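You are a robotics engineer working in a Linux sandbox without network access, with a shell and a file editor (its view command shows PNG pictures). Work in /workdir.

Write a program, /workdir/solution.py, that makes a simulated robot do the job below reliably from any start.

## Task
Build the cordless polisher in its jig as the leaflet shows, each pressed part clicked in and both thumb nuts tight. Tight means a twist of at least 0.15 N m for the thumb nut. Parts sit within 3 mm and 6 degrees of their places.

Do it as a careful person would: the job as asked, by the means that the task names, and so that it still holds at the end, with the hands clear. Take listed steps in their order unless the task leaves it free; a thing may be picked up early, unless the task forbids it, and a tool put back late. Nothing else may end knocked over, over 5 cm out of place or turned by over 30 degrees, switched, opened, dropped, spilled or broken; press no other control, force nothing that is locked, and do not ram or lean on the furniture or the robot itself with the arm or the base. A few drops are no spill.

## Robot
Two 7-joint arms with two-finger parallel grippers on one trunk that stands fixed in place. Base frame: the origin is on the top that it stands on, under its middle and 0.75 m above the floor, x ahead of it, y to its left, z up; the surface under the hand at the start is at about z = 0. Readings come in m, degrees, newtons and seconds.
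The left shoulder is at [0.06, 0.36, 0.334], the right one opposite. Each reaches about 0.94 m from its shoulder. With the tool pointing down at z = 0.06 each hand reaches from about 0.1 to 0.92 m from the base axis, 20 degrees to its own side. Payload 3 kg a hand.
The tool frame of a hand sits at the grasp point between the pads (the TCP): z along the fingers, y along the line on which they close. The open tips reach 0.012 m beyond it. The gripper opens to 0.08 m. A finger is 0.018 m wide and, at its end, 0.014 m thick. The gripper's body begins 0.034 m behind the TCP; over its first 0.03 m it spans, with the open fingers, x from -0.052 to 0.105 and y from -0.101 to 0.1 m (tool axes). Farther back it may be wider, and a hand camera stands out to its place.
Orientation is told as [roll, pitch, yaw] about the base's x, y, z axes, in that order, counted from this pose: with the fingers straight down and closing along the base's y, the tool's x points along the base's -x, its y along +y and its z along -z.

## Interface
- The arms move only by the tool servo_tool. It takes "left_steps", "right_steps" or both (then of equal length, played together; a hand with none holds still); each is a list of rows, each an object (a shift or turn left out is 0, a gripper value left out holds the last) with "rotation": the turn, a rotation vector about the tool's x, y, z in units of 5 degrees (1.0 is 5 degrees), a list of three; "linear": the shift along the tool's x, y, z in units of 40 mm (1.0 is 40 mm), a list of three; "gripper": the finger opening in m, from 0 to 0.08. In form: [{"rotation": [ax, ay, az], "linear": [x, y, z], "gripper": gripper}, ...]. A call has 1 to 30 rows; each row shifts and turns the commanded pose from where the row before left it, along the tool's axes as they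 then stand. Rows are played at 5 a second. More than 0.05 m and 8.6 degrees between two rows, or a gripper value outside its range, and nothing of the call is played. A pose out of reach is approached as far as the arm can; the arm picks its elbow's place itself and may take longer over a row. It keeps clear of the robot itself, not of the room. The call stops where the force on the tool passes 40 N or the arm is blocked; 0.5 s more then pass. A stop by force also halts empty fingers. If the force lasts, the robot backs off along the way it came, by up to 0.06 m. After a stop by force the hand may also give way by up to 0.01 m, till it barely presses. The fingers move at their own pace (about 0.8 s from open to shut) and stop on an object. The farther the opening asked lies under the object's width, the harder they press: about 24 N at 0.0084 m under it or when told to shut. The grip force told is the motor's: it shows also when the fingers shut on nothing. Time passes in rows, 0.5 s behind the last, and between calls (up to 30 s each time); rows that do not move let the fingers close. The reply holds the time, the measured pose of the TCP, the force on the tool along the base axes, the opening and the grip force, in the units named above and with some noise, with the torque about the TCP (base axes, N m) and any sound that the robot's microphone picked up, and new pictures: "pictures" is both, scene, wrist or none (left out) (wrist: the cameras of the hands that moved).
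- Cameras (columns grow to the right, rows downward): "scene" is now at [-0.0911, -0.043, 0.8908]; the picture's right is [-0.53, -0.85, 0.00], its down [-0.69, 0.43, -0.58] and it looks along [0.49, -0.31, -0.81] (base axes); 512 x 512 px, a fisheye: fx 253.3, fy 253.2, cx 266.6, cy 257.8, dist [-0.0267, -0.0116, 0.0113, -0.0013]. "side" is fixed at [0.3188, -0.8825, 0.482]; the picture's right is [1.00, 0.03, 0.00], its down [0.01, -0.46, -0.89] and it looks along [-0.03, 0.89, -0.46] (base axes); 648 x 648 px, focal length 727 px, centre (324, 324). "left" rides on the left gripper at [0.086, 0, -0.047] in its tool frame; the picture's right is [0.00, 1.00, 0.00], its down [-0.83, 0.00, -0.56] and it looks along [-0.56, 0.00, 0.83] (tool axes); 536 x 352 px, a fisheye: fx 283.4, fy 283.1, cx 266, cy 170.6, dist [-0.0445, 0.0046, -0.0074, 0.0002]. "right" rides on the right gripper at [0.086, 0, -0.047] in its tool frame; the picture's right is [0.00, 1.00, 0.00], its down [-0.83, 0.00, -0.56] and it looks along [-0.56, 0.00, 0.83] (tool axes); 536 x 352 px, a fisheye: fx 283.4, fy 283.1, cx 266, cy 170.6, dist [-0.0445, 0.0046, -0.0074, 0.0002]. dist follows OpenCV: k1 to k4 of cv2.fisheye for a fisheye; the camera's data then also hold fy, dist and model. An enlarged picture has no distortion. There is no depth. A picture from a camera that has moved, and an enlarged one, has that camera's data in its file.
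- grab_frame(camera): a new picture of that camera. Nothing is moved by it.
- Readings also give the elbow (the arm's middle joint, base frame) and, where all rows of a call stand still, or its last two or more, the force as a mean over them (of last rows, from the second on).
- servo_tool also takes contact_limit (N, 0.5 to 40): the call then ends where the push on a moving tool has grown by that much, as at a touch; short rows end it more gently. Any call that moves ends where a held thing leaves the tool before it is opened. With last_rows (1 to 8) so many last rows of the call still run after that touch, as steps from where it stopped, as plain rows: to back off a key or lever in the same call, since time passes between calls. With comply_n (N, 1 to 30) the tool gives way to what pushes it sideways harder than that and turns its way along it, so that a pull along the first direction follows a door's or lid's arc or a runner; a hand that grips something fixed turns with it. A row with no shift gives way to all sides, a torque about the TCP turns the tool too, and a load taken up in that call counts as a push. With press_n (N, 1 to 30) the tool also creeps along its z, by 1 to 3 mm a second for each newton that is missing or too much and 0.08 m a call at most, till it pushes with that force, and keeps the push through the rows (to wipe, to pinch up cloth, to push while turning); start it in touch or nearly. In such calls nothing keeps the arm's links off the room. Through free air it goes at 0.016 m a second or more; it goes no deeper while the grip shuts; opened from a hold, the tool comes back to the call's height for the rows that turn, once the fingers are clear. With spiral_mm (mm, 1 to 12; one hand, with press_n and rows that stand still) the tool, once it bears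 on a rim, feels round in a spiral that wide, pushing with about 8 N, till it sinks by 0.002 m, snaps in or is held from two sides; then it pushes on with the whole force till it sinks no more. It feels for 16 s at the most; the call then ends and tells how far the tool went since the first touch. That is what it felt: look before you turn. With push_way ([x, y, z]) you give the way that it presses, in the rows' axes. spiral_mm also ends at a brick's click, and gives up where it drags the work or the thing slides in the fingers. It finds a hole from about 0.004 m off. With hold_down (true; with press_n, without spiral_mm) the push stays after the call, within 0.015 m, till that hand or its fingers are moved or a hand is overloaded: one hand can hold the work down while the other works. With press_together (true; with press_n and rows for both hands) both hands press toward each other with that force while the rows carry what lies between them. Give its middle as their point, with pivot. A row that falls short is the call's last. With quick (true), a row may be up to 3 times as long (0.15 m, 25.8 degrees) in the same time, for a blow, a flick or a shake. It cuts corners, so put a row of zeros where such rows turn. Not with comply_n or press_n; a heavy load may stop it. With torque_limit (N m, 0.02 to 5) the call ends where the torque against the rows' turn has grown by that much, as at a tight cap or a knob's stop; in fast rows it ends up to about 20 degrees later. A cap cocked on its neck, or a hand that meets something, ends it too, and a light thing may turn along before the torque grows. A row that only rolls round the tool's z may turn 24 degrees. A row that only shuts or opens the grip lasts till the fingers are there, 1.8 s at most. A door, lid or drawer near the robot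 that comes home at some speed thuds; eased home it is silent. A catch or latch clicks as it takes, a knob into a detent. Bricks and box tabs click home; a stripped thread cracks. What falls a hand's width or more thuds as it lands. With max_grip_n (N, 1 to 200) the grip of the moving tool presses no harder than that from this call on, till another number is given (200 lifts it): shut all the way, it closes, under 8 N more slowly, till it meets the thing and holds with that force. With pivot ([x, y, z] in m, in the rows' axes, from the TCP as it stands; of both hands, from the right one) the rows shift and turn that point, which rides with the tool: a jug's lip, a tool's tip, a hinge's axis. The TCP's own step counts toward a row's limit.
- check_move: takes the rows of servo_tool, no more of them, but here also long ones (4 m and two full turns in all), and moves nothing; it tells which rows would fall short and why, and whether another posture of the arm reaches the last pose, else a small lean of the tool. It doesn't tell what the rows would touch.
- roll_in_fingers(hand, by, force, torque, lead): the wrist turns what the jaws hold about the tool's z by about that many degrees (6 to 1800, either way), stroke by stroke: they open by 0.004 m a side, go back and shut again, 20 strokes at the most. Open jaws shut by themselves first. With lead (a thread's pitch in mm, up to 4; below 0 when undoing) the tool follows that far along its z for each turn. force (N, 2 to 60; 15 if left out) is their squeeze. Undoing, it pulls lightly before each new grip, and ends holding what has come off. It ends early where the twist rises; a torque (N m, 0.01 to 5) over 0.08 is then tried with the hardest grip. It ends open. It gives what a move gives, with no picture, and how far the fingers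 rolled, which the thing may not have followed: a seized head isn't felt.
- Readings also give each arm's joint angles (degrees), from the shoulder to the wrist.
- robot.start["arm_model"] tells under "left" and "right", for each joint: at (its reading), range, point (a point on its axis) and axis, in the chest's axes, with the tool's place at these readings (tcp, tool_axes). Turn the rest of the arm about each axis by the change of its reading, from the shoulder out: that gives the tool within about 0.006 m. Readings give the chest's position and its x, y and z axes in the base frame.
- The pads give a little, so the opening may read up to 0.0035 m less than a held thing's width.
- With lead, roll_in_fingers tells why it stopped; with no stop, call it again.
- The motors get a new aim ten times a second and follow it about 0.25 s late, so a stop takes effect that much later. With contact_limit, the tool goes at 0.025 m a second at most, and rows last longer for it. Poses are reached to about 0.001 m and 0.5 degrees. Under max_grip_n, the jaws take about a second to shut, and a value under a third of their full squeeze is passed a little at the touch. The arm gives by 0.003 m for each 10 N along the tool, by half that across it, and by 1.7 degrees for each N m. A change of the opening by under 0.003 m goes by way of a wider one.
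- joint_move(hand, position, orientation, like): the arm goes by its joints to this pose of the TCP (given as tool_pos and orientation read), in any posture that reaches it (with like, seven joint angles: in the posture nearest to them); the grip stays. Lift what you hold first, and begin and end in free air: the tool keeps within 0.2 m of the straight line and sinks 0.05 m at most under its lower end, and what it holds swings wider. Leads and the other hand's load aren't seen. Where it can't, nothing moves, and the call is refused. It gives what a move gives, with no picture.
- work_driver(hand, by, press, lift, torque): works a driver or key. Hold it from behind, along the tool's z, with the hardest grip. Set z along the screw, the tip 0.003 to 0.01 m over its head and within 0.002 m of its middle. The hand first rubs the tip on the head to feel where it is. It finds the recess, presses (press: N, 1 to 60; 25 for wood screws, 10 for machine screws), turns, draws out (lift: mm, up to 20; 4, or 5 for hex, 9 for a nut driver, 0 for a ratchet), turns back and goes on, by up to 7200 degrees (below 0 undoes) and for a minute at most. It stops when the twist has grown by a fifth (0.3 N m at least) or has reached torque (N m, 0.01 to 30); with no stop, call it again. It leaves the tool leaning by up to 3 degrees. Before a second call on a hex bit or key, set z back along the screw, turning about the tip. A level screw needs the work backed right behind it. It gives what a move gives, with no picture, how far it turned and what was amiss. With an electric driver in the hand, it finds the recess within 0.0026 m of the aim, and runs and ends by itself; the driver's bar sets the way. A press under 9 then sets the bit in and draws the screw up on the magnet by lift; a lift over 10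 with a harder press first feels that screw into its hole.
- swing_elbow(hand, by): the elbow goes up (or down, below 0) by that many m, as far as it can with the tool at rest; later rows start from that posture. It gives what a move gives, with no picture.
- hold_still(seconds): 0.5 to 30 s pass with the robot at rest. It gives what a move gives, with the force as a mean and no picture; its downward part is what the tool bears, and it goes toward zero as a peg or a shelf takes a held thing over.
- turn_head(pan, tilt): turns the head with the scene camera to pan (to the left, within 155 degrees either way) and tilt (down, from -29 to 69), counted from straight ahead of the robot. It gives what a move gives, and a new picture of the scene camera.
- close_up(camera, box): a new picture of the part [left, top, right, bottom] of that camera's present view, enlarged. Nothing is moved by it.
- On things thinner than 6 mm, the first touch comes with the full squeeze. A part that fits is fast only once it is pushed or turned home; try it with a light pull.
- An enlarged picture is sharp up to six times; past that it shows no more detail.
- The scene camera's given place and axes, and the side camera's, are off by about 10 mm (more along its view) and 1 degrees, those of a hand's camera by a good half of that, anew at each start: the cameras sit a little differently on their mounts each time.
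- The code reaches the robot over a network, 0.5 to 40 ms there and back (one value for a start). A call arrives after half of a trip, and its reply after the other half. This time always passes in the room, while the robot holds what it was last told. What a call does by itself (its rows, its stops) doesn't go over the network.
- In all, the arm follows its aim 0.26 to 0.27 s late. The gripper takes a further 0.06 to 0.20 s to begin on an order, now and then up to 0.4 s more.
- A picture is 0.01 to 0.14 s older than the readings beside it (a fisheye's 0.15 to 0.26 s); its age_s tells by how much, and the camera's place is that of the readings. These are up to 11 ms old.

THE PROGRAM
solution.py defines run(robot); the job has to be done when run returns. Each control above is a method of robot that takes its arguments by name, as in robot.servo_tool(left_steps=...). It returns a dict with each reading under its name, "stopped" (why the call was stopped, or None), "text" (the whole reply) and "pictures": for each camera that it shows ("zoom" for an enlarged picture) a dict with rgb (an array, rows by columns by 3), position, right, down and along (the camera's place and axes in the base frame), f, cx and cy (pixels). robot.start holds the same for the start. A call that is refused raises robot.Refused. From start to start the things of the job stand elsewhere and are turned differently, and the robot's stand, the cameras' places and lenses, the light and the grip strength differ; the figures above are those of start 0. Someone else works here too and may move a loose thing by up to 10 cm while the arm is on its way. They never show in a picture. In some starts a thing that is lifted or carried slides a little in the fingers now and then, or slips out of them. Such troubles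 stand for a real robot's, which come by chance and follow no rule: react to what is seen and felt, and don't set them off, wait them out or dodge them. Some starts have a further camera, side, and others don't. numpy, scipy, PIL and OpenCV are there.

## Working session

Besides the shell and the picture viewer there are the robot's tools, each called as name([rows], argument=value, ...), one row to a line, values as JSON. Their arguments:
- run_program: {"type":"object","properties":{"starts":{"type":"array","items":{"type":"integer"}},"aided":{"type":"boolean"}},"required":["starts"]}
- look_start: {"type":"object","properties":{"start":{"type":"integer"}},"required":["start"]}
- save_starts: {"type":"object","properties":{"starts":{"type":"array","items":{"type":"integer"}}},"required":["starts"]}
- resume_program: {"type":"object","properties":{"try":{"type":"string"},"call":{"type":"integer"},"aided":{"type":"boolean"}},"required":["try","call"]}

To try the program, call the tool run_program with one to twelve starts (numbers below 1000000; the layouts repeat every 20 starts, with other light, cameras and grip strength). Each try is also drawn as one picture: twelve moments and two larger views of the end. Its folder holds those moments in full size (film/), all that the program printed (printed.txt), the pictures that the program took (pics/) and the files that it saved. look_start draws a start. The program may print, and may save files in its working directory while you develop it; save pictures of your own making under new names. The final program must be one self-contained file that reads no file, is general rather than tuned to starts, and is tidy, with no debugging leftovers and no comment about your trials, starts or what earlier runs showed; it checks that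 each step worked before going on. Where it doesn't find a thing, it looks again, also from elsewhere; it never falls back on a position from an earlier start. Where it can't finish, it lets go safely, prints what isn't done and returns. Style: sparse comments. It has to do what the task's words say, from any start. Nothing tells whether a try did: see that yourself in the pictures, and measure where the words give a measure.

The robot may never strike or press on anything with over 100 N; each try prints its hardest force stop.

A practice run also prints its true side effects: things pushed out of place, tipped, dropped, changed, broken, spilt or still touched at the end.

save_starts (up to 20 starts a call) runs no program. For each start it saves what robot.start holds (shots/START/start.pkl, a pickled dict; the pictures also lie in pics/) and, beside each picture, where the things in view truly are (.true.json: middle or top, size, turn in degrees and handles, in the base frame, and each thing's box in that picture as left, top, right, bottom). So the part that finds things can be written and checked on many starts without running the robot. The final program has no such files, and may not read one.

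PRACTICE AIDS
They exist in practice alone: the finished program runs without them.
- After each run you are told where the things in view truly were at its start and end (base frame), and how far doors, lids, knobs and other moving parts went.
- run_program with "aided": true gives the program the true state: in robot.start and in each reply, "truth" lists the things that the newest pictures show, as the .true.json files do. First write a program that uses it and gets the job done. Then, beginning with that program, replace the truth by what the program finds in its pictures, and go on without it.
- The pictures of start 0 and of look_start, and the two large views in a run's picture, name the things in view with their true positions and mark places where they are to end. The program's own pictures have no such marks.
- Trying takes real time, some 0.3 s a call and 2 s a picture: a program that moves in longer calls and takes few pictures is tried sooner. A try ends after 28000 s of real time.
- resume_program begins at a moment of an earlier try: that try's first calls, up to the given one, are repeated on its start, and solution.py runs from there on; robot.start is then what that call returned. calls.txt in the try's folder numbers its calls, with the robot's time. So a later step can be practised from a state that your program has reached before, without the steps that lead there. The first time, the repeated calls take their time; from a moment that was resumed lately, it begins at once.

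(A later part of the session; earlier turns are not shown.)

run_program(starts=[27,37,38,39,40,41,42,43,44,45,47,48], aided=true)

```text
start 27: the program ran to its end; ended at 997 s after 673 calls; force stops 0; side effects: none; picture: runs/030_start27/film.png
truly, at the start (base frame, m): ball bearing middle [0.307, 0.155, 0.012], turned -90.0 degrees; spindle bush middle [0.227, 0.215, 0.012], turned -90.0 degrees; motor middle [0.227, 0.285, 0.017], turned -90.0 degrees; battery pack middle [0.302, 0.355, 0.016], turned -90.0 degrees; top shell middle [0.316, -0.327, 0.018], turned -90.0 degrees; balance ring middle [0.227, 0.355, 0.012], turned -90.0 degrees; geared spindle middle [0.232, 0.155, 0.035], turned -90.0 degrees; speed control middle [0.307, 0.215, 0.028], turned -90.0 degrees; switch middle [0.307, 0.27, 0.028], turned -90.0 degrees; thumb nut middle [0.227, -0.21, 0.012], turned -90.0 degrees; thumb nut middle [0.227, -0.265, 0.012], turned -90.0 degrees; speed wheel middle [0.209, 0.06, 0.012], turned -90.0 degrees; power button middle [0.209, -0.12, 0.012], turned -90.0 degrees; backing plate middle [0.23, -0.345, 0.02], turned -90.0 degrees; polishing pad middle [0.23, -0.43, 0.017], turned -90.0 degrees; red helmet right vent slider middle [0.643, 0.419, 0.207], slid to -0.0 (shut 0.0, open 0.009)
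truly, at the end (base frame, m): ball bearing middle [0.272, 0.08, 0.016], turned 48.0 degrees; spindle bush middle [0.272, 0.079, 0.032], turned -155.0 degrees; motor middle [0.272, 0.037, 0.021], turned -90.0 degrees; battery pack middle [0.272, -0.109, 0.02], turned -90.0 degrees; top shell middle [0.272, -0.03, 0.031], turned -90.0 degrees; balance ring middle [0.273, 0.079, 0.049], turned -151.0 degrees; geared spindle middle [0.272, 0.079, 0.039], turned -122.0 degrees; speed control middle [0.272, -0.031, 0.032], turned -90.0 degrees; switch middle [0.271, -0.057, 0.032], turned -90.0 degrees; thumb nut middle [0.272, 0.0, 0.049], turned 50.0 degrees; thumb nut middle [0.271, -0.155, 0.049], turned 32.0 degrees; speed wheel middle [0.272, -0.031, 0.05], turned -171.0 degrees; power button middle [0.271, -0.057, 0.05], turned -12.0 degrees; backing plate middle [0.272, 0.079, 0.07], turned -45.0 degrees; polishing pad middle [0.272, 0.079, 0.088], turned -31.0 degrees; polisher housing middle [0.272, -0.031, 0.03], turned -90.0 degrees
truly, parts that move: red helmet right vent slider slides from 0 (shut) to 9 (open) mm: -0 at the start, -0 to -0 on the way, -0 at the end
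speed control: stopped in row 3 (right hand): the held thing left the tool; the commanded pose is now the measured one
first thumb nut: stopped in row 2 (left hand): the held thing left the tool; the commanded pose is now the measured one
speed wheel: the fingers did not close on the speed wheel

start 37: the program ran to its end; ended at 846 s after 568 calls; force stops 0; side effects: none; picture: runs/030_start37/film.png
truly, at the start (base frame, m): ball bearing middle [0.307, 0.155, 0.012], turned -90.0 degrees; spindle bush middle [0.227, 0.215, 0.012], turned -90.0 degrees; motor middle [0.227, 0.285, 0.017], turned -90.0 degrees; battery pack middle [0.302, 0.355, 0.016], turned -90.0 degrees; top shell middle [0.316, -0.327, 0.018], turned -90.0 degrees; balance ring middle [0.227, 0.355, 0.012], turned -90.0 degrees; geared spindle middle [0.232, 0.155, 0.035], turned -90.0 degrees; speed control middle [0.307, 0.215, 0.028], turned -90.0 degrees; switch middle [0.307, 0.27, 0.028], turned -90.0 degrees; thumb nut middle [0.227, -0.21, 0.012], turned -90.0 degrees; thumb nut middle [0.227, -0.265, 0.012], turned -90.0 degrees; speed wheel middle [0.209, 0.06, 0.012], turned -90.0 degrees; power button middle [0.209, -0.12, 0.012], turned -90.0 degrees; backing plate middle [0.23, -0.345, 0.02], turned -90.0 degrees; polishing pad middle [0.23, -0.43, 0.017], turned -90.0 degrees; white helmet right vent slider middle [0.702, -0.182, 0.246], slid to -0.0 (shut 0.0, open 0.009)
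truly, at the end (base frame, m): ball bearing middle [0.273, 0.079, 0.016], turned 46.0 degrees; spindle bush middle [0.274, 0.079, 0.032], turned -155.0 degrees; motor middle [0.272, 0.037, 0.021], turned -90.0 degrees; battery pack middle [0.272, -0.109, 0.02], turned -90.0 degrees; top shell middle [0.273, -0.031, 0.031], turned -90.0 degrees; balance ring middle [0.273, 0.079, 0.049], turned -135.0 degrees; geared spindle middle [0.273, 0.079, 0.039], turned -121.0 degrees; speed control middle [0.272, -0.03, 0.032], turned -90.0 degrees; switch middle [0.272, -0.058, 0.032], turned -90.0 degrees; thumb nut middle [0.272, 0.001, 0.049], turned 38.0 degrees; thumb nut middle [0.272, -0.154, 0.049], turned 41.0 degrees; speed wheel middle [0.272, -0.03, 0.05], turned 14.0 degrees; power button middle [0.272, -0.058, 0.05], turned -14.0 degrees; backing plate middle [0.273, 0.079, 0.07], turned -45.0 degrees; polishing pad middle [0.273, 0.079, 0.088], turned -31.0 degrees; polisher housing middle [0.272, -0.03, 0.03], turned -90.0 degrees
truly, parts that move: white helmet right vent slider slides from 0 (shut) to 9 (open) mm: -0 at the start, -0 to -0 on the way, -0 at the end; red helmet right vent slider slides from 0 (shut) to 9 (open) mm: -0 at the start, -0 to -0 on the way, -0 at the end

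start 38: the program ran to its end; ended at 897 s after 592 calls; force stops 0; side effects: none; picture: runs/030_start38/film.png
truly, at the start (base frame, m): ball bearing middle [0.307, 0.155, 0.012], turned -90.0 degrees; spindle bush middle [0.227, 0.215, 0.012], turned -90.0 degrees; motor middle [0.227, 0.285, 0.017], turned -90.0 degrees; battery pack middle [0.302, 0.355, 0.016], turned -90.0 degrees; top shell middle [0.316, -0.327, 0.018], turned -90.0 degrees; balance ring middle [0.227, 0.355, 0.012], turned -90.0 degrees; geared spindle middle [0.232, 0.155, 0.035], turned -90.0 degrees; speed control middle [0.307, 0.215, 0.028], turned -90.0 degrees; switch middle [0.307, 0.27, 0.028], turned -90.0 degrees; thumb nut middle [0.227, -0.21, 0.012], turned -90.0 degrees; thumb nut middle [0.227, -0.265, 0.012], turned -90.0 degrees; speed wheel middle [0.209, 0.06, 0.012], turned -90.0 degrees; power button middle [0.209, -0.12, 0.012], turned -90.0 degrees; backing plate middle [0.23, -0.345, 0.02], turned -90.0 degrees; polishing pad middle [0.23, -0.43, 0.017], turned -90.0 degrees; white helmet right vent slider middle [0.702, -0.182, 0.246], slid to -0.0 (shut 0.0, open 0.009)
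truly, at the end (base frame, m): ball bearing middle [0.273, 0.08, 0.016], turned 46.0 degrees; spindle bush middle [0.272, 0.08, 0.032], turned -170.0 degrees; motor middle [0.272, 0.038, 0.021], turned -90.0 degrees; battery pack middle [0.272, -0.108, 0.02], turned -90.0 degrees; top shell middle [0.273, -0.031, 0.031], turned -90.0 degrees; balance ring middle [0.273, 0.08, 0.049], turned -113.0 degrees; geared spindle middle [0.273, 0.08, 0.039], turned -120.0 degrees; speed control middle [0.272, -0.03, 0.032], turned -90.0 degrees; switch middle [0.272, -0.058, 0.032], turned -90.0 degrees; thumb nut middle [0.272, 0.001, 0.049], turned 48.0 degrees; thumb nut middle [0.271, -0.154, 0.049], turned 38.0 degrees; speed wheel middle [0.272, -0.03, 0.05], turned 15.0 degrees; power button middle [0.272, -0.058, 0.05], turned -13.0 degrees; backing plate middle [0.273, 0.08, 0.07], turned -45.0 degrees; polishing pad middle [0.273, 0.08, 0.088], turned -31.0 degrees; polisher housing middle [0.272, -0.03, 0.03], turned -90.0 degrees
truly, parts that move: white helmet right vent slider slides from 0 (shut) to 9 (open) mm: -0 at the start, -0 to -0 on the way, -0 at the end; red helmet right vent slider slides from 0 (shut) to 9 (open) mm: -0 at the start, -0 to -0 on the way, -0 at the end
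balance ring: the fingers did not close on the balance ring

start 39: the program ran to its end; ended at 889 s after 579 calls; force stops 0; side effects: none; picture: runs/030_start39/film.png
truly, at the start (base frame, m): ball bearing middle [0.307, 0.155, 0.012], turned -90.0 degrees; spindle bush middle [0.227, 0.215, 0.012], turned -90.0 degrees; motor middle [0.227, 0.285, 0.017], turned -90.0 degrees; battery pack middle [0.302, 0.355, 0.016], turned -90.0 degrees; top shell middle [0.316, -0.327, 0.018], turned -90.0 degrees; balance ring middle [0.227, 0.355, 0.012], turned -90.0 degrees; geared spindle middle [0.232, 0.155, 0.035], turned -90.0 degrees; speed control middle [0.307, 0.215, 0.028], turned -90.0 degrees; switch middle [0.307, 0.27, 0.028], turned -90.0 degrees; thumb nut middle [0.227, -0.21, 0.012], turned -90.0 degrees; thumb nut middle [0.227, -0.265, 0.012], turned -90.0 degrees; speed wheel middle [0.209, 0.06, 0.012], turned -90.0 degrees; power button middle [0.209, -0.12, 0.012], turned -90.0 degrees; backing plate middle [0.23, -0.345, 0.02], turned -90.0 degrees; polishing pad middle [0.23, -0.43, 0.017], turned -90.0 degrees; white helmet right vent slider middle [0.702, -0.182, 0.246], slid to -0.0 (shut 0.0, open 0.009)
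truly, at the end (base frame, m): ball bearing middle [0.271, 0.08, 0.016], turned 47.0 degrees; spindle bush middle [0.271, 0.08, 0.032], turned -150.0 degrees; motor middle [0.271, 0.038, 0.021], turned -89.0 degrees; battery pack middle [0.273, -0.108, 0.02], turned -90.0 degrees; top shell middle [0.272, -0.031, 0.031], turned -90.0 degrees; balance ring middle [0.271, 0.08, 0.049], turned -151.0 degrees; geared spindle middle [0.271, 0.08, 0.039], turned -120.0 degrees; speed control middle [0.272, -0.03, 0.032], turned -90.0 degrees; switch middle [0.273, -0.057, 0.032], turned -90.0 degrees; thumb nut middle [0.272, 0.001, 0.049], turned 45.0 degrees; thumb nut middle [0.273, -0.154, 0.049], turned 132.0 degrees; speed wheel middle [0.272, -0.03, 0.05], turned 15.0 degrees; power button middle [0.273, -0.057, 0.05], turned -15.0 degrees; backing plate middle [0.271, 0.08, 0.07], turned -45.0 degrees; polishing pad middle [0.271, 0.08, 0.088], turned -30.0 degrees; polisher housing middle [0.272, -0.03, 0.03], turned -90.0 degrees
truly, parts that move: white helmet right vent slider slides from 0 (shut) to 9 (open) mm: -0 at the start, -0 to -0 on the way, -0 at the end; red helmet visor turns from 0 (shut) to 75 (open) degrees: 39.6 at the start, 39.6 to 39.6 on the way, 39.6 at the end
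second thumb nut: stopped in row 19 (left hand): the held thing left the tool; the commanded pose is now the measured one

start 40: the program ran to its end; ended at 974 s after 623 calls; force stops 0; side effects: none; picture: runs/030_start40/film.png
truly, at the start (base frame, m): ball bearing middle [0.307, 0.155, 0.012], turned -90.0 degrees; spindle bush middle [0.227, 0.215, 0.012], turned -90.0 degrees; motor middle [0.227, 0.285, 0.017], turned -90.0 degrees; battery pack middle [0.302, 0.355, 0.016], turned -90.0 degrees; top shell middle [0.316, -0.327, 0.018], turned -90.0 degrees; balance ring middle [0.227, 0.355, 0.012], turned -90.0 degrees; geared spindle middle [0.232, 0.155, 0.035], turned -90.0 degrees; speed control middle [0.307, 0.215, 0.028], turned -90.0 degrees; switch middle [0.307, 0.27, 0.028], turned -90.0 degrees; thumb nut middle [0.227, -0.21, 0.012], turned -90.0 degrees; thumb nut middle [0.227, -0.265, 0.012], turned -90.0 degrees; speed wheel middle [0.209, 0.06, 0.012], turned -90.0 degrees; power button middle [0.209, -0.12, 0.012], turned -90.0 degrees; backing plate middle [0.23, -0.345, 0.02], turned -90.0 degrees; polishing pad middle [0.23, -0.43, 0.017], turned -90.0 degrees; white helmet right vent slider middle [0.702, -0.182, 0.246], slid to -0.0 (shut 0.0, open 0.009)
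truly, at the end (base frame, m): ball bearing middle [0.272, 0.08, 0.016], turned 45.0 degrees; spindle bush middle [0.272, 0.08, 0.032], turned 112.0 degrees; motor middle [0.272, 0.038, 0.021], turned -90.0 degrees; battery pack middle [0.272, -0.108, 0.02], turned -90.0 degrees; top shell middle [0.272, -0.03, 0.031], turned -91.0 degrees; balance ring middle [0.273, 0.08, 0.049], turned -151.0 degrees; geared spindle middle [0.273, 0.08, 0.039], turned -120.0 degrees; speed control middle [0.272, -0.03, 0.032], turned -90.0 degrees; switch middle [0.272, -0.057, 0.032], turned -90.0 degrees; thumb nut middle [0.272, 0.001, 0.049], turned 48.0 degrees; thumb nut middle [0.271, -0.154, 0.049], turned 45.0 degrees; speed wheel middle [0.272, -0.03, 0.05], turned 15.0 degrees; power button middle [0.272, -0.057, 0.05], turned -16.0 degrees; backing plate middle [0.273, 0.08, 0.07], turned 30.0 degrees; polishing pad middle [0.273, 0.08, 0.088], turned -31.0 degrees; polisher housing middle [0.272, -0.03, 0.03], turned -90.0 degrees
truly, parts that move: white helmet right vent slider slides from 0 (shut) to 9 (open) mm: -0 at the start, -0 to -0 on the way, -0 at the end; red helmet right vent slider slides from 0 (shut) to 9 (open) mm: -0 at the start, -0 to -0 on the way, -0 at the end
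spindle bush: the fingers did not close on the spindle bush
spindle bush: the spindle bush has to be set down and taken afresh

start 41: the program ran to its end; ended at 1951 s after 1384 calls; force stops 4, the hardest at 51 N; side effects: none; picture: runs/030_start41/film.png
truly, at the start (base frame, m): ball bearing middle [0.307, 0.155, 0.012], turned -90.0 degrees; spindle bush middle [0.227, 0.215, 0.012], turned -90.0 degrees; motor middle [0.227, 0.285, 0.017], turned -90.0 degrees; battery pack middle [0.302, 0.355, 0.016], turned -90.0 degrees; top shell middle [0.316, -0.327, 0.018], turned -90.0 degrees; balance ring middle [0.227, 0.355, 0.012], turned -90.0 degrees; geared spindle middle [0.232, 0.155, 0.035], turned -90.0 degrees; speed control middle [0.307, 0.215, 0.028], turned -90.0 degrees; switch middle [0.307, 0.27, 0.028], turned -90.0 degrees; thumb nut middle [0.227, -0.21, 0.012], turned -90.0 degrees; thumb nut middle [0.227, -0.265, 0.012], turned -90.0 degrees; speed wheel middle [0.209, 0.06, 0.012], turned -90.0 degrees; power button middle [0.209, -0.12, 0.012], turned -90.0 degrees; backing plate middle [0.23, -0.345, 0.02], turned -90.0 degrees; polishing pad middle [0.23, -0.43, 0.017], turned -90.0 degrees; white helmet right vent slider middle [0.702, -0.182, 0.246], slid to -0.0 (shut 0.0, open 0.009)
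truly, at the end (base frame, m): ball bearing middle [0.272, 0.08, 0.016], turned 45.0 degrees; spindle bush middle [0.224, 0.217, 0.014], turned 61.0 degrees; motor middle [0.227, 0.285, 0.017], turned -90.0 degrees; battery pack middle [0.302, 0.355, 0.016], turned -90.0 degrees; top shell middle [0.316, -0.327, 0.018], turned -90.0 degrees; balance ring middle [0.227, 0.355, 0.012], turned -90.0 degrees; geared spindle middle [0.271, 0.08, 0.039], turned -120.0 degrees; speed control middle [0.307, 0.215, 0.028], turned -90.0 degrees; switch middle [0.307, 0.27, 0.028], turned -90.0 degrees; thumb nut middle [0.227, -0.21, 0.012], turned -90.0 degrees; thumb nut middle [0.227, -0.265, 0.012], turned -90.0 degrees; speed wheel middle [0.209, 0.06, 0.012], turned -90.0 degrees; power button middle [0.209, -0.12, 0.012], turned -90.0 degrees; backing plate middle [0.23, -0.345, 0.02], turned -90.0 degrees; polishing pad middle [0.23, -0.43, 0.017], turned -90.0 degrees; red helmet visor middle [0.68, 0.238, 0.175], turned to 34.6 degrees (shut 0.0, open 75.0)
truly, parts that move: white helmet right vent slider slides from 0 (shut) to 9 (open) mm: -0 at the start, -0 to -0 on the way, -0 at the end; red helmet right vent slider slides from 0 (shut) to 9 (open) mm: -0 at the start, -0 to -0 on the way, -0 at the end; red helmet visor turns from 0 (shut) to 75 (open) degrees: 35 at the start, 34.6 to 35 on the way, 34.6 at the end
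spindle bush: stopped in row 10 (right hand): the held thing left the tool; the commanded pose is now the measured one
spindle bush: the spindle bush has to be set down and taken afresh
spindle bush: the fingers met something on their way to the spindle bush
spindle bush: the fingers met something on their way to the spindle bush
spindle bush: the fingers met something on their way to the spindle bush
spindle bush: stopped in row 3 (left hand): the force on the tool passed its limit at 42 N (the readings are from after the stop); the commanded pose is now the measured one
spindle bush: the fingers met something on their way to the spindle bush
spindle bush: the fingers met something on their way to the spindle bush
Stopped: the fingers met something on their way to the spindle bush
Not done: spindle bush, motor, switch, speed control, battery pack, top shell, first thumb nut, second thumb nut, power button, speed wheel, balance ring, backing plate, polishing pad

start 42: the program ran to its end; ended at 992 s after 638 calls; force stops 0; side effects: none; picture: runs/030_start42/film.png
truly, at the start (base frame, m): ball bearing middle [0.307, 0.155, 0.012], turned -90.0 degrees; spindle bush middle [0.227, 0.215, 0.012], turned -90.0 degrees; motor middle [0.227, 0.285, 0.017], turned -90.0 degrees; battery pack middle [0.302, 0.355, 0.016], turned -90.0 degrees; top shell middle [0.316, -0.327, 0.018], turned -90.0 degrees; balance ring middle [0.227, 0.355, 0.012], turned -90.0 degrees; geared spindle middle [0.232, 0.155, 0.035], turned -90.0 degrees; speed control middle [0.307, 0.215, 0.028], turned -90.0 degrees; switch middle [0.307, 0.27, 0.028], turned -90.0 degrees; thumb nut middle [0.227, -0.21, 0.012], turned -90.0 degrees; thumb nut middle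 [0.227, -0.265, 0.012], turned -90.0 degrees; speed wheel middle [0.209, 0.06, 0.012], turned -90.0 degrees; power button middle [0.209, -0.12, 0.012], turned -90.0 degrees; backing plate middle [0.23, -0.345, 0.02], turned -90.0 degrees; polishing pad middle [0.23, -0.43, 0.017], turned -90.0 degrees; white helmet right vent slider middle [0.702, -0.182, 0.246], slid to -0.0 (shut 0.0, open 0.009)
truly, at the end (base frame, m): ball bearing middle [0.271, 0.08, 0.016], turned 49.0 degrees; spindle bush middle [0.27, 0.08, 0.032], turned -154.0 degrees; motor middle [0.271, 0.038, 0.021], turned -90.0 degrees; battery pack middle [0.273, -0.108, 0.02], turned -89.0 degrees; top shell middle [0.272, -0.031, 0.031], turned -89.0 degrees; balance ring middle [0.27, 0.08, 0.049], turned -137.0 degrees; geared spindle middle [0.27, 0.08, 0.039], turned -120.0 degrees; speed control middle [0.272, -0.03, 0.032], turned -90.0 degrees; switch middle [0.272, -0.058, 0.031], turned -90.0 degrees; thumb nut middle [0.272, 0.001, 0.049], turned 50.0 degrees; thumb nut middle [0.273, -0.154, 0.049], turned 40.0 degrees; speed wheel middle [0.272, -0.03, 0.05], turned 16.0 degrees; power button middle [0.272, -0.058, 0.05], turned -13.0 degrees; backing plate middle [0.27, 0.08, 0.07], turned 1.0 degrees; polishing pad middle [0.27, 0.08, 0.088], turned -30.0 degrees; polisher housing middle [0.272, -0.03, 0.03], turned -90.0 degrees
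truly, parts that move: white helmet right vent slider slides from 0 (shut) to 9 (open) mm: -0 at the start, -0 to -0 on the way, -0 at the end; red helmet right vent slider slides from 0 (shut) to 9 (open) mm: -0 at the start, -0 to -0 on the way, -0 at the end
balance ring: the fingers did not close on the balance ring

start 43: the program ran to its end; ended at 941 s after 633 calls; force stops 0; side effects: none; picture: runs/030_start43/film.png
truly, at the start (base frame, m): ball bearing middle [0.307, 0.155, 0.012], turned -90.0 degrees; spindle bush middle [0.227, 0.215, 0.012], turned -90.0 degrees; motor middle [0.227, 0.285, 0.017], turned -90.0 degrees; battery pack middle [0.302, 0.355, 0.016], turned -90.0 degrees; top shell middle [0.316, -0.327, 0.018], turned -90.0 degrees; balance ring middle [0.227, 0.355, 0.012], turned -90.0 degrees; geared spindle middle [0.232, 0.155, 0.035], turned -90.0 degrees; speed control middle [0.307, 0.215, 0.028], turned -90.0 degrees; switch middle [0.307, 0.27, 0.028], turned -90.0 degrees; thumb nut middle [0.227, -0.21, 0.012], turned -90.0 degrees; thumb nut middle [0.227, -0.265, 0.012], turned -90.0 degrees; speed wheel middle [0.209, 0.06, 0.012], turned -90.0 degrees; power button middle [0.209, -0.12, 0.012], turned -90.0 degrees; backing plate middle [0.23, -0.345, 0.02], turned -90.0 degrees; polishing pad middle [0.23, -0.43, 0.017], turned -90.0 degrees; white helmet right vent slider middle [0.702, -0.182, 0.246], slid to -0.0 (shut 0.0, open 0.009)
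truly, at the end (base frame, m): ball bearing middle [0.273, 0.08, 0.016], turned 68.0 degrees; spindle bush middle [0.273, 0.08, 0.032], turned -159.0 degrees; motor middle [0.273, 0.038, 0.021], turned -90.0 degrees; battery pack middle [0.272, -0.108, 0.02], turned -90.0 degrees; top shell middle [0.272, -0.03, 0.031], turned -90.0 degrees; balance ring middle [0.273, 0.08, 0.049], turned -156.0 degrees; geared spindle middle [0.273, 0.08, 0.039], turned -123.0 degrees; speed control middle [0.272, -0.03, 0.032], turned -90.0 degrees; switch middle [0.272, -0.057, 0.032], turned -90.0 degrees; thumb nut middle [0.272, 0.001, 0.049], turned 38.0 degrees; thumb nut middle [0.272, -0.154, 0.049], turned 22.0 degrees; speed wheel middle [0.272, -0.03, 0.05], turned 11.0 degrees; power button middle [0.272, -0.057, 0.05], turned -15.0 degrees; backing plate middle [0.273, 0.08, 0.07], turned -45.0 degrees; polishing pad middle [0.273, 0.08, 0.088], turned -31.0 degrees; polisher housing middle [0.272, -0.03, 0.03], turned -90.0 degrees
truly, parts that move: white helmet right vent slider slides from 0 (shut) to 9 (open) mm: -0 at the start, -0 to -0 on the way, -0 at the end; red helmet right vent slider slides from 0 (shut) to 9 (open) mm: -0 at the start, -0 to -0 on the way, -0 at the end
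ball bearing: stopped in row 18 (right hand): the held thing left the tool; the commanded pose is now the measured one

start 44: the program ran to its end; ended at 410 s after 252 calls; force stops 0; side effects: none; picture: runs/030_start44/film.png
truly, at the start (base frame, m): ball bearing middle [0.307, 0.155, 0.012], turned -90.0 degrees; spindle bush middle [0.227, 0.215, 0.012], turned -90.0 degrees; motor middle [0.227, 0.285, 0.017], turned -90.0 degrees; battery pack middle [0.302, 0.355, 0.016], turned -90.0 degrees; top shell middle [0.316, -0.327, 0.018], turned -90.0 degrees; balance ring middle [0.227, 0.355, 0.012], turned -90.0 degrees; geared spindle middle [0.232, 0.155, 0.035], turned -90.0 degrees; speed control middle [0.307, 0.215, 0.028], turned -90.0 degrees; switch middle [0.307, 0.27, 0.028], turned -90.0 degrees; thumb nut middle [0.227, -0.21, 0.012], turned -90.0 degrees; thumb nut middle [0.227, -0.265, 0.012], turned -90.0 degrees; speed wheel middle [0.209, 0.06, 0.012], turned -90.0 degrees; power button middle [0.209, -0.12, 0.012], turned -90.0 degrees; backing plate middle [0.23, -0.345, 0.02], turned -90.0 degrees; polishing pad middle [0.23, -0.43, 0.017], turned -90.0 degrees; white helmet right vent slider middle [0.702, -0.182, 0.246], slid to -0.0 (shut 0.0, open 0.009)
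truly, at the end (base frame, m): ball bearing middle [0.272, 0.079, 0.016], turned 45.0 degrees; spindle bush middle [0.271, 0.08, 0.032], turned -156.0 degrees; motor middle [0.272, 0.037, 0.021], turned -90.0 degrees; battery pack middle [0.302, 0.355, 0.016], turned -90.0 degrees; top shell middle [0.316, -0.327, 0.018], turned -90.0 degrees; balance ring middle [0.227, 0.355, 0.012], turned -90.0 degrees; geared spindle middle [0.272, 0.08, 0.039], turned -121.0 degrees; speed control middle [0.307, 0.215, 0.028], turned -90.0 degrees; switch middle [0.307, 0.27, 0.028], turned -90.0 degrees; thumb nut middle [0.227, -0.21, 0.012], turned -90.0 degrees; thumb nut middle [0.227, -0.265, 0.012], turned -90.0 degrees; speed wheel middle [0.209, 0.06, 0.012], turned -90.0 degrees; power button middle [0.209, -0.12, 0.012], turned -90.0 degrees; backing plate middle [0.23, -0.345, 0.02], turned -90.0 degrees; polishing pad middle [0.23, -0.43, 0.017], turned -90.0 degrees; polisher housing middle [0.272, -0.03, 0.03], turned -90.0 degrees
truly, parts that move: white helmet right vent slider slides from 0 (shut) to 9 (open) mm: -0 at the start, -0 to -0 on the way, -0 at the end; red helmet right vent slider slides from 0 (shut) to 9 (open) mm: -0 at the start, -0 to -0 on the way, -0 at the end
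motor: stopped in row 8 (right hand): the held thing left the tool; the commanded pose is now the measured one
motor: the motor is not in its place
motor: the motor has to be set down and taken afresh
Stopped: Can't pickle <class '<run_path>.Step'>: import of module '<run_path>' failed
Not done: switch, speed control, battery pack, top shell, first thumb nut, second thumb nut, power button, speed wheel, balance ring, backing plate, polishing pad

start 45: the program ran to its end; ended at 1006 s after 635 calls; force stops 0; side effects: none; picture: runs/030_start45/film.png
truly, at the start (base frame, m): ball bearing middle [0.307, 0.155, 0.012], turned -90.0 degrees; spindle bush middle [0.227, 0.215, 0.012], turned -90.0 degrees; motor middle [0.227, 0.285, 0.017], turned -90.0 degrees; battery pack middle [0.302, 0.355, 0.016], turned -90.0 degrees; top shell middle [0.316, -0.327, 0.018], turned -90.0 degrees; balance ring middle [0.227, 0.355, 0.012], turned -90.0 degrees; geared spindle middle [0.232, 0.155, 0.035], turned -90.0 degrees; speed control middle [0.307, 0.215, 0.028], turned -90.0 degrees; switch middle [0.307, 0.27, 0.028], turned -90.0 degrees; thumb nut middle [0.227, -0.21, 0.012], turned -90.0 degrees; thumb nut middle [0.227, -0.265, 0.012], turned -90.0 degrees; speed wheel middle [0.209, 0.06, 0.012], turned -90.0 degrees; power button middle [0.209, -0.12, 0.012], turned -90.0 degrees; backing plate middle [0.23, -0.345, 0.02], turned -90.0 degrees; polishing pad middle [0.23, -0.43, 0.017], turned -90.0 degrees; white helmet right vent slider middle [0.702, -0.182, 0.246], slid to -0.0 (shut 0.0, open 0.009)
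truly, at the end (base frame, m): ball bearing middle [0.271, 0.079, 0.016], turned 45.0 degrees; spindle bush middle [0.272, 0.079, 0.032], turned -154.0 degrees; motor middle [0.271, 0.037, 0.021], turned -90.0 degrees; battery pack middle [0.272, -0.108, 0.02], turned -90.0 degrees; top shell middle [0.271, -0.031, 0.031], turned -90.0 degrees; balance ring middle [0.271, 0.079, 0.049], turned -151.0 degrees; geared spindle middle [0.271, 0.079, 0.039], turned -120.0 degrees; speed control middle [0.272, -0.03, 0.032], turned -90.0 degrees; switch middle [0.272, -0.058, 0.031], turned -90.0 degrees; thumb nut middle [0.272, -0.154, 0.049], turned 49.0 degrees; thumb nut middle [0.272, 0.001, 0.049], turned 48.0 degrees; speed wheel middle [0.272, -0.03, 0.05], turned 13.0 degrees; power button middle [0.272, -0.058, 0.05], turned -15.0 degrees; backing plate middle [0.271, 0.079, 0.07], turned 30.0 degrees; polishing pad middle [0.271, 0.079, 0.088], turned -31.0 degrees; polisher housing middle [0.272, -0.03, 0.03], turned -90.0 degrees
truly, parts that move: white helmet right vent slider slides from 0 (shut) to 9 (open) mm: -0 at the start, -0 to -0 on the way, -0 at the end; red helmet visor turns from 0 (shut) to 75 (open) degrees: 39.6 at the start, 39.6 to 39.6 on the way, 39.6 at the end
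first thumb nut: the fingers did not close on the first thumb nut

start 47: the program ran to its end; ended at 1248 s after 786 calls; force stops 1, the hardest at 40 N; side effects: none; picture: runs/030_start47/film.png
truly, at the start (base frame, m): ball bearing middle [0.307, 0.155, 0.012], turned -90.0 degrees; spindle bush middle [0.227, 0.215, 0.012], turned -90.0 degrees; motor middle [0.227, 0.285, 0.017], turned -90.0 degrees; battery pack middle [0.302, 0.355, 0.016], turned -90.0 degrees; top shell middle [0.316, -0.327, 0.018], turned -90.0 degrees; balance ring middle [0.227, 0.355, 0.012], turned -90.0 degrees; geared spindle middle [0.232, 0.155, 0.035], turned -90.0 degrees; speed control middle [0.307, 0.215, 0.028], turned -90.0 degrees; switch middle [0.307, 0.27, 0.028], turned -90.0 degrees; thumb nut middle [0.227, -0.21, 0.012], turned -90.0 degrees; thumb nut middle [0.227, -0.265, 0.012], turned -90.0 degrees; speed wheel middle [0.209, 0.06, 0.012], turned -90.0 degrees; power button middle [0.209, -0.12, 0.012], turned -90.0 degrees; backing plate middle [0.23, -0.345, 0.02], turned -90.0 degrees; polishing pad middle [0.23, -0.43, 0.017], turned -90.0 degrees; red helmet right vent slider middle [0.643, 0.419, 0.207], slid to -0.0 (shut 0.0, open 0.009)
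truly, at the end (base frame, m): ball bearing middle [0.273, 0.08, 0.016], turned 38.0 degrees; spindle bush middle [0.273, 0.079, 0.032], turned 56.0 degrees; motor middle [0.273, 0.038, 0.021], turned -91.0 degrees; battery pack middle [0.272, -0.108, 0.02], turned -90.0 degrees; top shell middle [0.272, -0.03, 0.031], turned -90.0 degrees; balance ring middle [0.273, 0.08, 0.049], turned -146.0 degrees; geared spindle middle [0.273, 0.08, 0.039], turned -42.0 degrees; speed control middle [0.272, -0.03, 0.032], turned -90.0 degrees; switch middle [0.272, -0.057, 0.031], turned -90.0 degrees; thumb nut middle [0.272, 0.001, 0.049], turned 52.0 degrees; thumb nut middle [0.271, -0.154, 0.049], turned 39.0 degrees; speed wheel middle [0.272, -0.03, 0.05], turned 14.0 degrees; power button middle [0.272, -0.057, 0.05], turned -15.0 degrees; backing plate middle [0.273, 0.08, 0.07], turned 34.0 degrees; polishing pad middle [0.23, -0.43, 0.017], turned -90.0 degrees; polisher housing middle [0.272, -0.03, 0.03], turned -90.0 degrees
truly, parts that move: red helmet right vent slider slides from 0 (shut) to 9 (open) mm: -0 at the start, -0 to -0 on the way, -0 at the end; white helmet right vent slider slides from 0 (shut) to 9 (open) mm: -0 at the start, -0 to -0 on the way, -0 at the end
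spindle bush: the fingers did not close on the spindle bush
backing plate: the hand slid off while feeling for the hole
backing plate: the backing plate is not in its place
backing plate: the backing plate is not in its place
backing plate: the backing plate is not in its place
backing plate: the backing plate is not in its place
backing plate: the backing plate did not go in
backing plate: stopped in row 4 (left hand): the held thing left the tool; the commanded pose is now the measured one
backing plate: the backing plate is not in its place
backing plate: the backing plate did not go in
backing plate: stopped in row 4 (left hand): the held thing left the tool; the commanded pose is now the measured one
Stopped: the backing plate did not go in
Not done: backing plate, polishing pad

start 48: the program ran to its end; ended at 902 s after 586 calls; force stops 0; side effects: none; picture: runs/030_start48/film.png
truly, at the start (base frame, m): ball bearing middle [0.307, 0.155, 0.012], turned -90.0 degrees; spindle bush middle [0.227, 0.215, 0.012], turned -90.0 degrees; motor middle [0.227, 0.285, 0.017], turned -90.0 degrees; battery pack middle [0.302, 0.355, 0.016], turned -90.0 degrees; top shell middle [0.316, -0.327, 0.018], turned -90.0 degrees; balance ring middle [0.227, 0.355, 0.012], turned -90.0 degrees; geared spindle middle [0.232, 0.155, 0.035], turned -90.0 degrees; speed control middle [0.307, 0.215, 0.028], turned -90.0 degrees; switch middle [0.307, 0.27, 0.028], turned -90.0 degrees; thumb nut middle [0.227, -0.21, 0.012], turned -90.0 degrees; thumb nut middle [0.227, -0.265, 0.012], turned -90.0 degrees; speed wheel middle [0.209, 0.06, 0.012], turned -90.0 degrees; power button middle [0.209, -0.12, 0.012], turned -90.0 degrees; backing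 plate middle [0.23, -0.345, 0.02], turned -90.0 degrees; polishing pad middle [0.23, -0.43, 0.017], turned -90.0 degrees; white helmet right vent slider middle [0.702, -0.182, 0.246], slid to -0.0 (shut 0.0, open 0.009)
truly, at the end (base frame, m): ball bearing middle [0.273, 0.081, 0.016], turned 45.0 degrees; spindle bush middle [0.273, 0.081, 0.032], turned -155.0 degrees; motor middle [0.272, 0.038, 0.021], turned -90.0 degrees; battery pack middle [0.272, -0.108, 0.02], turned -90.0 degrees; top shell middle [0.273, -0.03, 0.031], turned -90.0 degrees; balance ring middle [0.273, 0.081, 0.049], turned -156.0 degrees; geared spindle middle [0.273, 0.081, 0.039], turned -120.0 degrees; speed control middle [0.272, -0.03, 0.032], turned -90.0 degrees; switch middle [0.272, -0.057, 0.032], turned -90.0 degrees; thumb nut middle [0.272, 0.001, 0.049], turned 50.0 degrees; thumb nut middle [0.272, -0.154, 0.049], turned 39.0 degrees; speed wheel middle [0.272, -0.03, 0.05], turned 15.0 degrees; power button middle [0.272, -0.057, 0.05], turned -14.0 degrees; backing plate middle [0.273, 0.081, 0.07], turned 30.0 degrees; polishing pad middle [0.273, 0.081, 0.088], turned -30.0 degrees; polisher housing middle [0.272, -0.03, 0.03], turned -90.0 degrees
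truly, parts that move: white helmet right vent slider slides from 0 (shut) to 9 (open) mm: -0 at the start, -0 to -0 on the way, -0 at the end; red helmet visor turns from 0 (shut) to 75 (open) degrees: 39.6 at the start, 39.6 to 39.6 on the way, 39.6 at the end
```

```bash
cd /workdir; sed -n '/== backing plate/,$p' runs/030_start47/log.txt | cut -c1-200 | grep -v settle | head -150
```

```text
 840 == backing plate call 488
 855    pin 0.8 [-0.5   0.45] [271.75  79.68]
 855    plan -135.0 -8 0 64.0 tried 15 room 24.1
 861    inspect [(0.95, '[ 229.43 -345.46    5.9 ] 0.00', 'TRUE-off [0.57 0.46 0.6 ] yaw -90.0 tilt 0')] [0.94 0.26]
 866    grip [-0.53 -0.74 -0.03] gap 48.8 27.2
 866    carry [43, 43, 43, 43, 46, 46, 46, 79, 91, 91, 91, 88, 88, 91, 91, 91, 91, 91, 91, 91, 103, 103, 103]
 874    hold 0.95 [ 0.6  -0.05 -0.6 ] TRUE-off [-0.12  0.59  0.4 ] yaw -45.0 tilt 0
 876    eased 49.3 16.9
 878    *** heard: pop call 522
 878    entry -1.4 True [ 0.   0.1 -0.5]
 896    *** heard: snap call 523
 896    SPIRAL [  1.6  -7.4 -14.2]
 896 TROUBLE the hand slid off while feeling for the hole
 909    hunt 0.95 [272.62  78.39  56.57] 0.01 tilt 1.4 TRUE-off [ 0.18 -0.12 -0.07] yaw -45.0 tilt 1
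 909    hunt 0.95 [272.62  78.38  56.58] 90.02 tilt 1.4 TRUE-off [ 0.18 -0.12 -0.07] yaw -45.0 tilt 1
 909    hunt 0.95 [272.62  78.38  56.58] 90.02 tilt 1.4 TRUE-off [ 0.18 -0.12 -0.07] yaw -45.0 tilt 1
 909 TROUBLE the backing plate is not in its place
 920    hunt 0.96 [272.44  78.36  56.45] 90.02 tilt 1.5 TRUE-off [ 0.31 -0.12  0.05] yaw -45.0 tilt 1
 920    hunt 0.95 [272.44  78.36  56.45] 0.01 tilt 1.4 TRUE-off [ 0.31 -0.13  0.05] yaw -45.0 tilt 1
 920    hunt 0.95 [272.44  78.36  56.45] 90.02 tilt 1.5 TRUE-off [ 0.31 -0.13  0.05] yaw -45.0 tilt 1
 926    pin 0.17 [-0.65 -1.14] [271.61  78.09]
 926    plan -105.0 0 0 64.0 tried 0 room 18.3
 929    inspect [(0.98, '[272.75  78.    56.45] 0.00', 'TRUE-off [ 0.25 -0.    0.05] yaw -45.0 tilt 1')] [0.97 0.19]
 934    grip [-0.15  0.1  -0.55] gap 48.5 26.5
 934    carry [99, 101, 101]
 936    hold 0.63 [-1.91  0.1   0.93] TRUE-off [ 0.12 -0.35 -0.45] yaw -30.0 tilt 2
 936    hold alt 0.93 [0.69 0.03 0.27] 2.4
 939    eased 48.7 16.7
 942    entry 0.6 True [ 1.1  0.4 -2.5]
 950    SPIRAL [ 1.1 -4.  -1.7]
 950    MISSED
 953    pin 0.16 [ 0.05 -1.25] [272.3   77.98]
 953    carry [101, 101]
 955    hold 0.42 [-1.43  0.    0.67] TRUE-off [-0.09  0.75 -0.85] yaw -33.0 tilt 6
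 955    hold alt 0.94 [2.68 0.01 0.26] 6.0
 956    eased 48.300000000000004 16.6
 962    entry -0.0 True [-0.5  0.8 -2.5]
 965    SPIRAL [  0.4   0.5 -10.7]
 966    seat 1.8 [-0.4  1.1  0.9] [0.64 0.29]
 967    seat harder 0.4 [-1.   2.4  9. ]
 970 TROUBLE the backing plate is not in its place
 977    hunt 0.95 [272.82  78.97  57.71] 90.03 tilt 0.0 TRUE-off [ 0.18  0.03 -0.21] yaw -33.0 tilt 0
 977    hunt 0.94 [272.82  78.98  57.71] 90.03 tilt 0.0 TRUE-off [ 0.18  0.02 -0.21] yaw -33.0 tilt 0
 977    hunt 0.9 [272.77  79.06  57.76] 0.00 tilt 0.0 TRUE-off [ 0.23 -0.06 -0.26] yaw -33.0 tilt 0
 982    pin 0.2 [-0.18 -0.61] [272.07  78.62]
 982    plan -105.0 0 0 64.0 tried 0 room 18.8
 985    inspect [(0.98, '[272.96  78.77  57.71] 90.03', 'TRUE-off [ 0.04  0.23 -0.21] yaw -33.0 tilt 0')] [0.98 0.22]
 990    grip [-0.36 -0.27  0.49] gap 48.1 27.0
 990    carry [100, 102, 102]
 993    hold 0.56 [-2.46  0.25  1.3 ] TRUE-off [ 0.24  0.04 -0.11] yaw -18.0 tilt 4
 993    hold alt 0.91 [1.66 0.17 0.24] 3.9
 995    eased 48.599999999999994 16.4
1001    entry 0.8 True [-1.   0.4 -3.5]
1006    SPIRAL [-2.1  2.4  0.1]
1006    MISSED
1008    pin 0.19 [ 0.1  -1.51] [272.35  77.72]
1008    carry [102, 102]
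1010    hold 0.5 [-0.49  0.2  -0.1 ] TRUE-off [-0.64 -0.27 -0.99] yaw -15.0 tilt 6
1010    hold alt 0.87 [1.75 0.16 0.18] 5.7
1012    eased 48.4 17.3
1016    entry -0.7 True [-1.3  0.1 -3.1]
1021    STOP servo_tool stopped in row 5 (left hand): the force on the tool passed its limit at 40 N (the readings are from after the stop); the commanded pose is now the measured one
1021    SPIRAL [  0.8  -0.3 -10.2]
1022    seat 1.4 [-0.2 -0.2  1.5] [ 0.87 -0.49]
1023    seat harder 0.5 [-1.6  1.4 10.3]
1027 TROUBLE the backing plate is not in its place
1033    hunt 0.94 [271.44  78.87  57.63] 90.04 tilt 1.0 TRUE-off [ 0.33  0.04 -0.12] yaw -14.0 tilt 0
1033    hunt 0.94 [271.44  78.87  57.62] 90.04 tilt 1.0 TRUE-off [ 0.33  0.05 -0.12] yaw -14.0 tilt 0
1033    hunt 0.85 [271.64  79.16  57.89] 0.00 tilt 0.0 TRUE-off [ 0.36 -0.16 -0.39] yaw -14.0 tilt 0
1039    pin 0.23 [-0.38 -0.51] [271.88  78.72]
1039    plan -105.0 0 0 64.0 tried 0 room 18.7
1041    inspect [(0.93, '[271.87  78.89  57.63] 90.04', 'TRUE-off [ 0.13  0.11 -0.13] yaw -14.0 tilt 0')] [0.93 0.21]
1047    grip [-1.07 -0.29  0.97] gap 48.9 27.3
1047    carry [100, 102, 102]
1050    hold 0.6 [-1.97 -0.07  0.78] TRUE-off [ 0.5  -0.53 -0.22] yaw 1.0 tilt 2
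1050    hold alt 0.86 [ 0.85 -0.12 -0.02] 2.5
1052    eased 48.9 16.6
1056    entry 0.3 True [-1.  -0.8 -2.4]
1062    SPIRAL [-1.4 -3.5 -1.8]
1062    MISSED
1064    pin 0.17 [ 0.21 -1.95] [272.46  77.28]
1064    carry [102, 102]
1066    hold 0.37 [-0.03 -0.09 -0.36] TRUE-off [-0.28  1.3  -0.02] yaw 2.0 tilt 10
1066    hold alt 0.93 [ 3.5  -0.09 -0.34] 10.1
1068    eased 48.7 16.9
1071    entry -3.6 False [ 0.5  0.  -3.2]
1074    seat 1.9 [-0.1  0.9 -2.2] [0.45 0.73]
1075    seat harder 1.7 [0.5 0.8 0.3]
1078 TROUBLE the backing plate is not in its place
1084    hunt 0.96 [272.31  78.71  57.71] 0.00 tilt 0.0 TRUE-off [-0.31  0.29 -0.21] yaw 2.0 tilt 0
1084    hunt 0.96 [272.3   78.71  57.72] 90.03 tilt 0.0 TRUE-off [-0.3   0.29 -0.22] yaw 2.0 tilt 0
1084    hunt 0.96 [272.29  78.71  57.72] 90.03 tilt 0.0 TRUE-off [-0.29  0.29 -0.22] yaw 2.0 tilt 0
1091    pin 0.15 [-1.46 -0.83] [270.8   78.39]
1091    plan -105.0 0 0 64.0 tried 0 room 19.2
1093    inspect [(0.97, '[272.32  78.53  57.71] 0.00', 'TRUE-off [-0.32  0.47 -0.21] yaw 2.0 tilt 0')] [0.97 0.22]
1098    grip [ 0.58 -0.53  1.39] gap 48.4 27.0
1098    carry [100, 103, 103]
1101    hold 0.63 [-1.7  -0.04  0.71] TRUE-off [0.14 0.43 0.29] yaw 17.0 tilt 2
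1101    hold alt 0.89 [ 0.7  -0.1  -0.05] 2.1
1103    eased 48.5 17.2
1110    entry 0.1 True [-0.3 -0.1 -3.2]
1117    SPIRAL [-1.2  2.8 -0.1]
1117    MISSED
1120    pin 0.19 [ 0.22 -0.61] [272.47  78.62]
1120    carry [103, 103]
1122    hold 0.38 [-0.27 -0.13 -0.19] TRUE-off [ 0.35  0.56 -0.21] yaw 14.0 tilt 9
1122    hold alt 0.85 [ 3.03 -0.14 -0.4 ] 9.6
1124    eased 48.2 17.6
1130    entry 0.4 True [ 0.   1.  -1.3]
1134    SPIRAL [ 1.6 -0.6 -1. ]
1134 TROUBLE the backing plate did not go in
1134    plan -135.0 0 0 64.0 tried 1 room 23.0
1134    carry [100, 100, 100, 88, 88, 88, 88, 88, 88, 88, 88, 88, 88, 88, 88, 76, 46, 43, 43, 43, 43, 47, 47]
1137    STOP servo_tool stopped in row 4 (left hand): the held thing left the tool; the commanded pose is now the measured one
1144    hunt 0.96 [271.18  79.87  56.46] 0.00 tilt 0.0 TRUE-off [-0.18  0.13  0.04] yaw 9.0 tilt 0
1144    hunt 0.96 [271.18  79.87  56.46] 90.03 tilt 0.0 TRUE-off [-0.18  0.13  0.04] yaw 9.0 tilt 0
1144    hunt 0.95 [271.18  79.87  56.46] 90.03 tilt 0.0 TRUE-off [-0.18  0.13  0.04] yaw 9.0 tilt 0
1151    pin 0.19 [1.31 0.05] [273.56  79.27]
1151    plan -105.0 0 0 64.0 tried 0 room 17.6
1153    inspect [(0.98, '[271.55  79.91  56.46] 0.00', 'TRUE-off [-0.55  0.09  0.04] yaw 9.0 tilt 0')] [0.98 0.2 ]
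1161    grip [-0.95 -0.31  0.64] gap 48.8 27.1
1161    carry [100, 102, 102]
1164    hold 0.45 [-1.44 -0.06  0.81] TRUE-off [-0.71  0.48 -0.65] yaw 23.0 tilt 5
1164    hold alt 0.94 [ 1.42 -0.01  0.26] 5.1
1166    eased 48.9 16.8
1169    entry 0.4 True [-0.4  0.5 -1.1]
1174    SPIRAL [ 1.4 -1.5 -1.5]
1174    MISSED
1177    pin 0.17 [-0.3  -2.23] [271.95  77.  ]
1177    carry [102, 102]
1179    hold 0.5 [-2.26  0.02  0.64] TRUE-off [-0.14 -0.32 -0.32] yaw 23.0 tilt 6
1179    hold alt 0.95 [ 1.32 -0.01  0.18] 6.2
1181    eased 48.800000000000004 16.7
1183    entry 0.5 True [-0.2 -0.6 -0.6]
1188    SPIRAL [ 0.1 -1.8 -2.3]
1191    seat 1.5 [-0.2  1.   1. ] [ 0.48 -1.05]
1192    seat harder 0.7 [-0.2  5.5  8.3]
1196 TROUBLE the backing plate is not in its place
1202    hunt 0.93 [270.79  78.42  57.23] 90.03 tilt 0.0 TRUE-off [ 0.21 -0.42  0.27] yaw 24.0 tilt 1
1202    hunt 0.93 [270.79  78.43  57.24] 0.00 tilt 0.0 TRUE-off [ 0.21 -0.43  0.26] yaw 24.0 tilt 1
1202    hunt 0.93 [270.79  78.43  57.23] 90.03 tilt 0.0 TRUE-off [ 0.21 -0.43  0.27] yaw 24.0 tilt 1
1209    pin 0.25 [-0.74 -0.86] [271.51  78.37]
1209    plan -105.0 0 0 64.0 tried 0 room 18.0
1212    inspect [(0.97, '[270.97  78.32  57.23] 0.00', 'TRUE-off [ 0.03 -0.32  0.27] yaw 24.0 tilt 1')] [0.97 0.2 ]
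1216    grip [-0.07 -0.92  1.47] gap 48.5 26.4
1216    carry [101, 103, 103]
1219    hold 0.57 [-2.09  0.09  0.28] TRUE-off [-0.23  0.29 -0.13] yaw 38.0 tilt 4
1219    hold alt 0.88 [ 1.64  0.01 -0.51] 3.9
1222    eased 48.9 16.4
1224    entry -0.1 True [-0.3 -0.2 -3.2]
```

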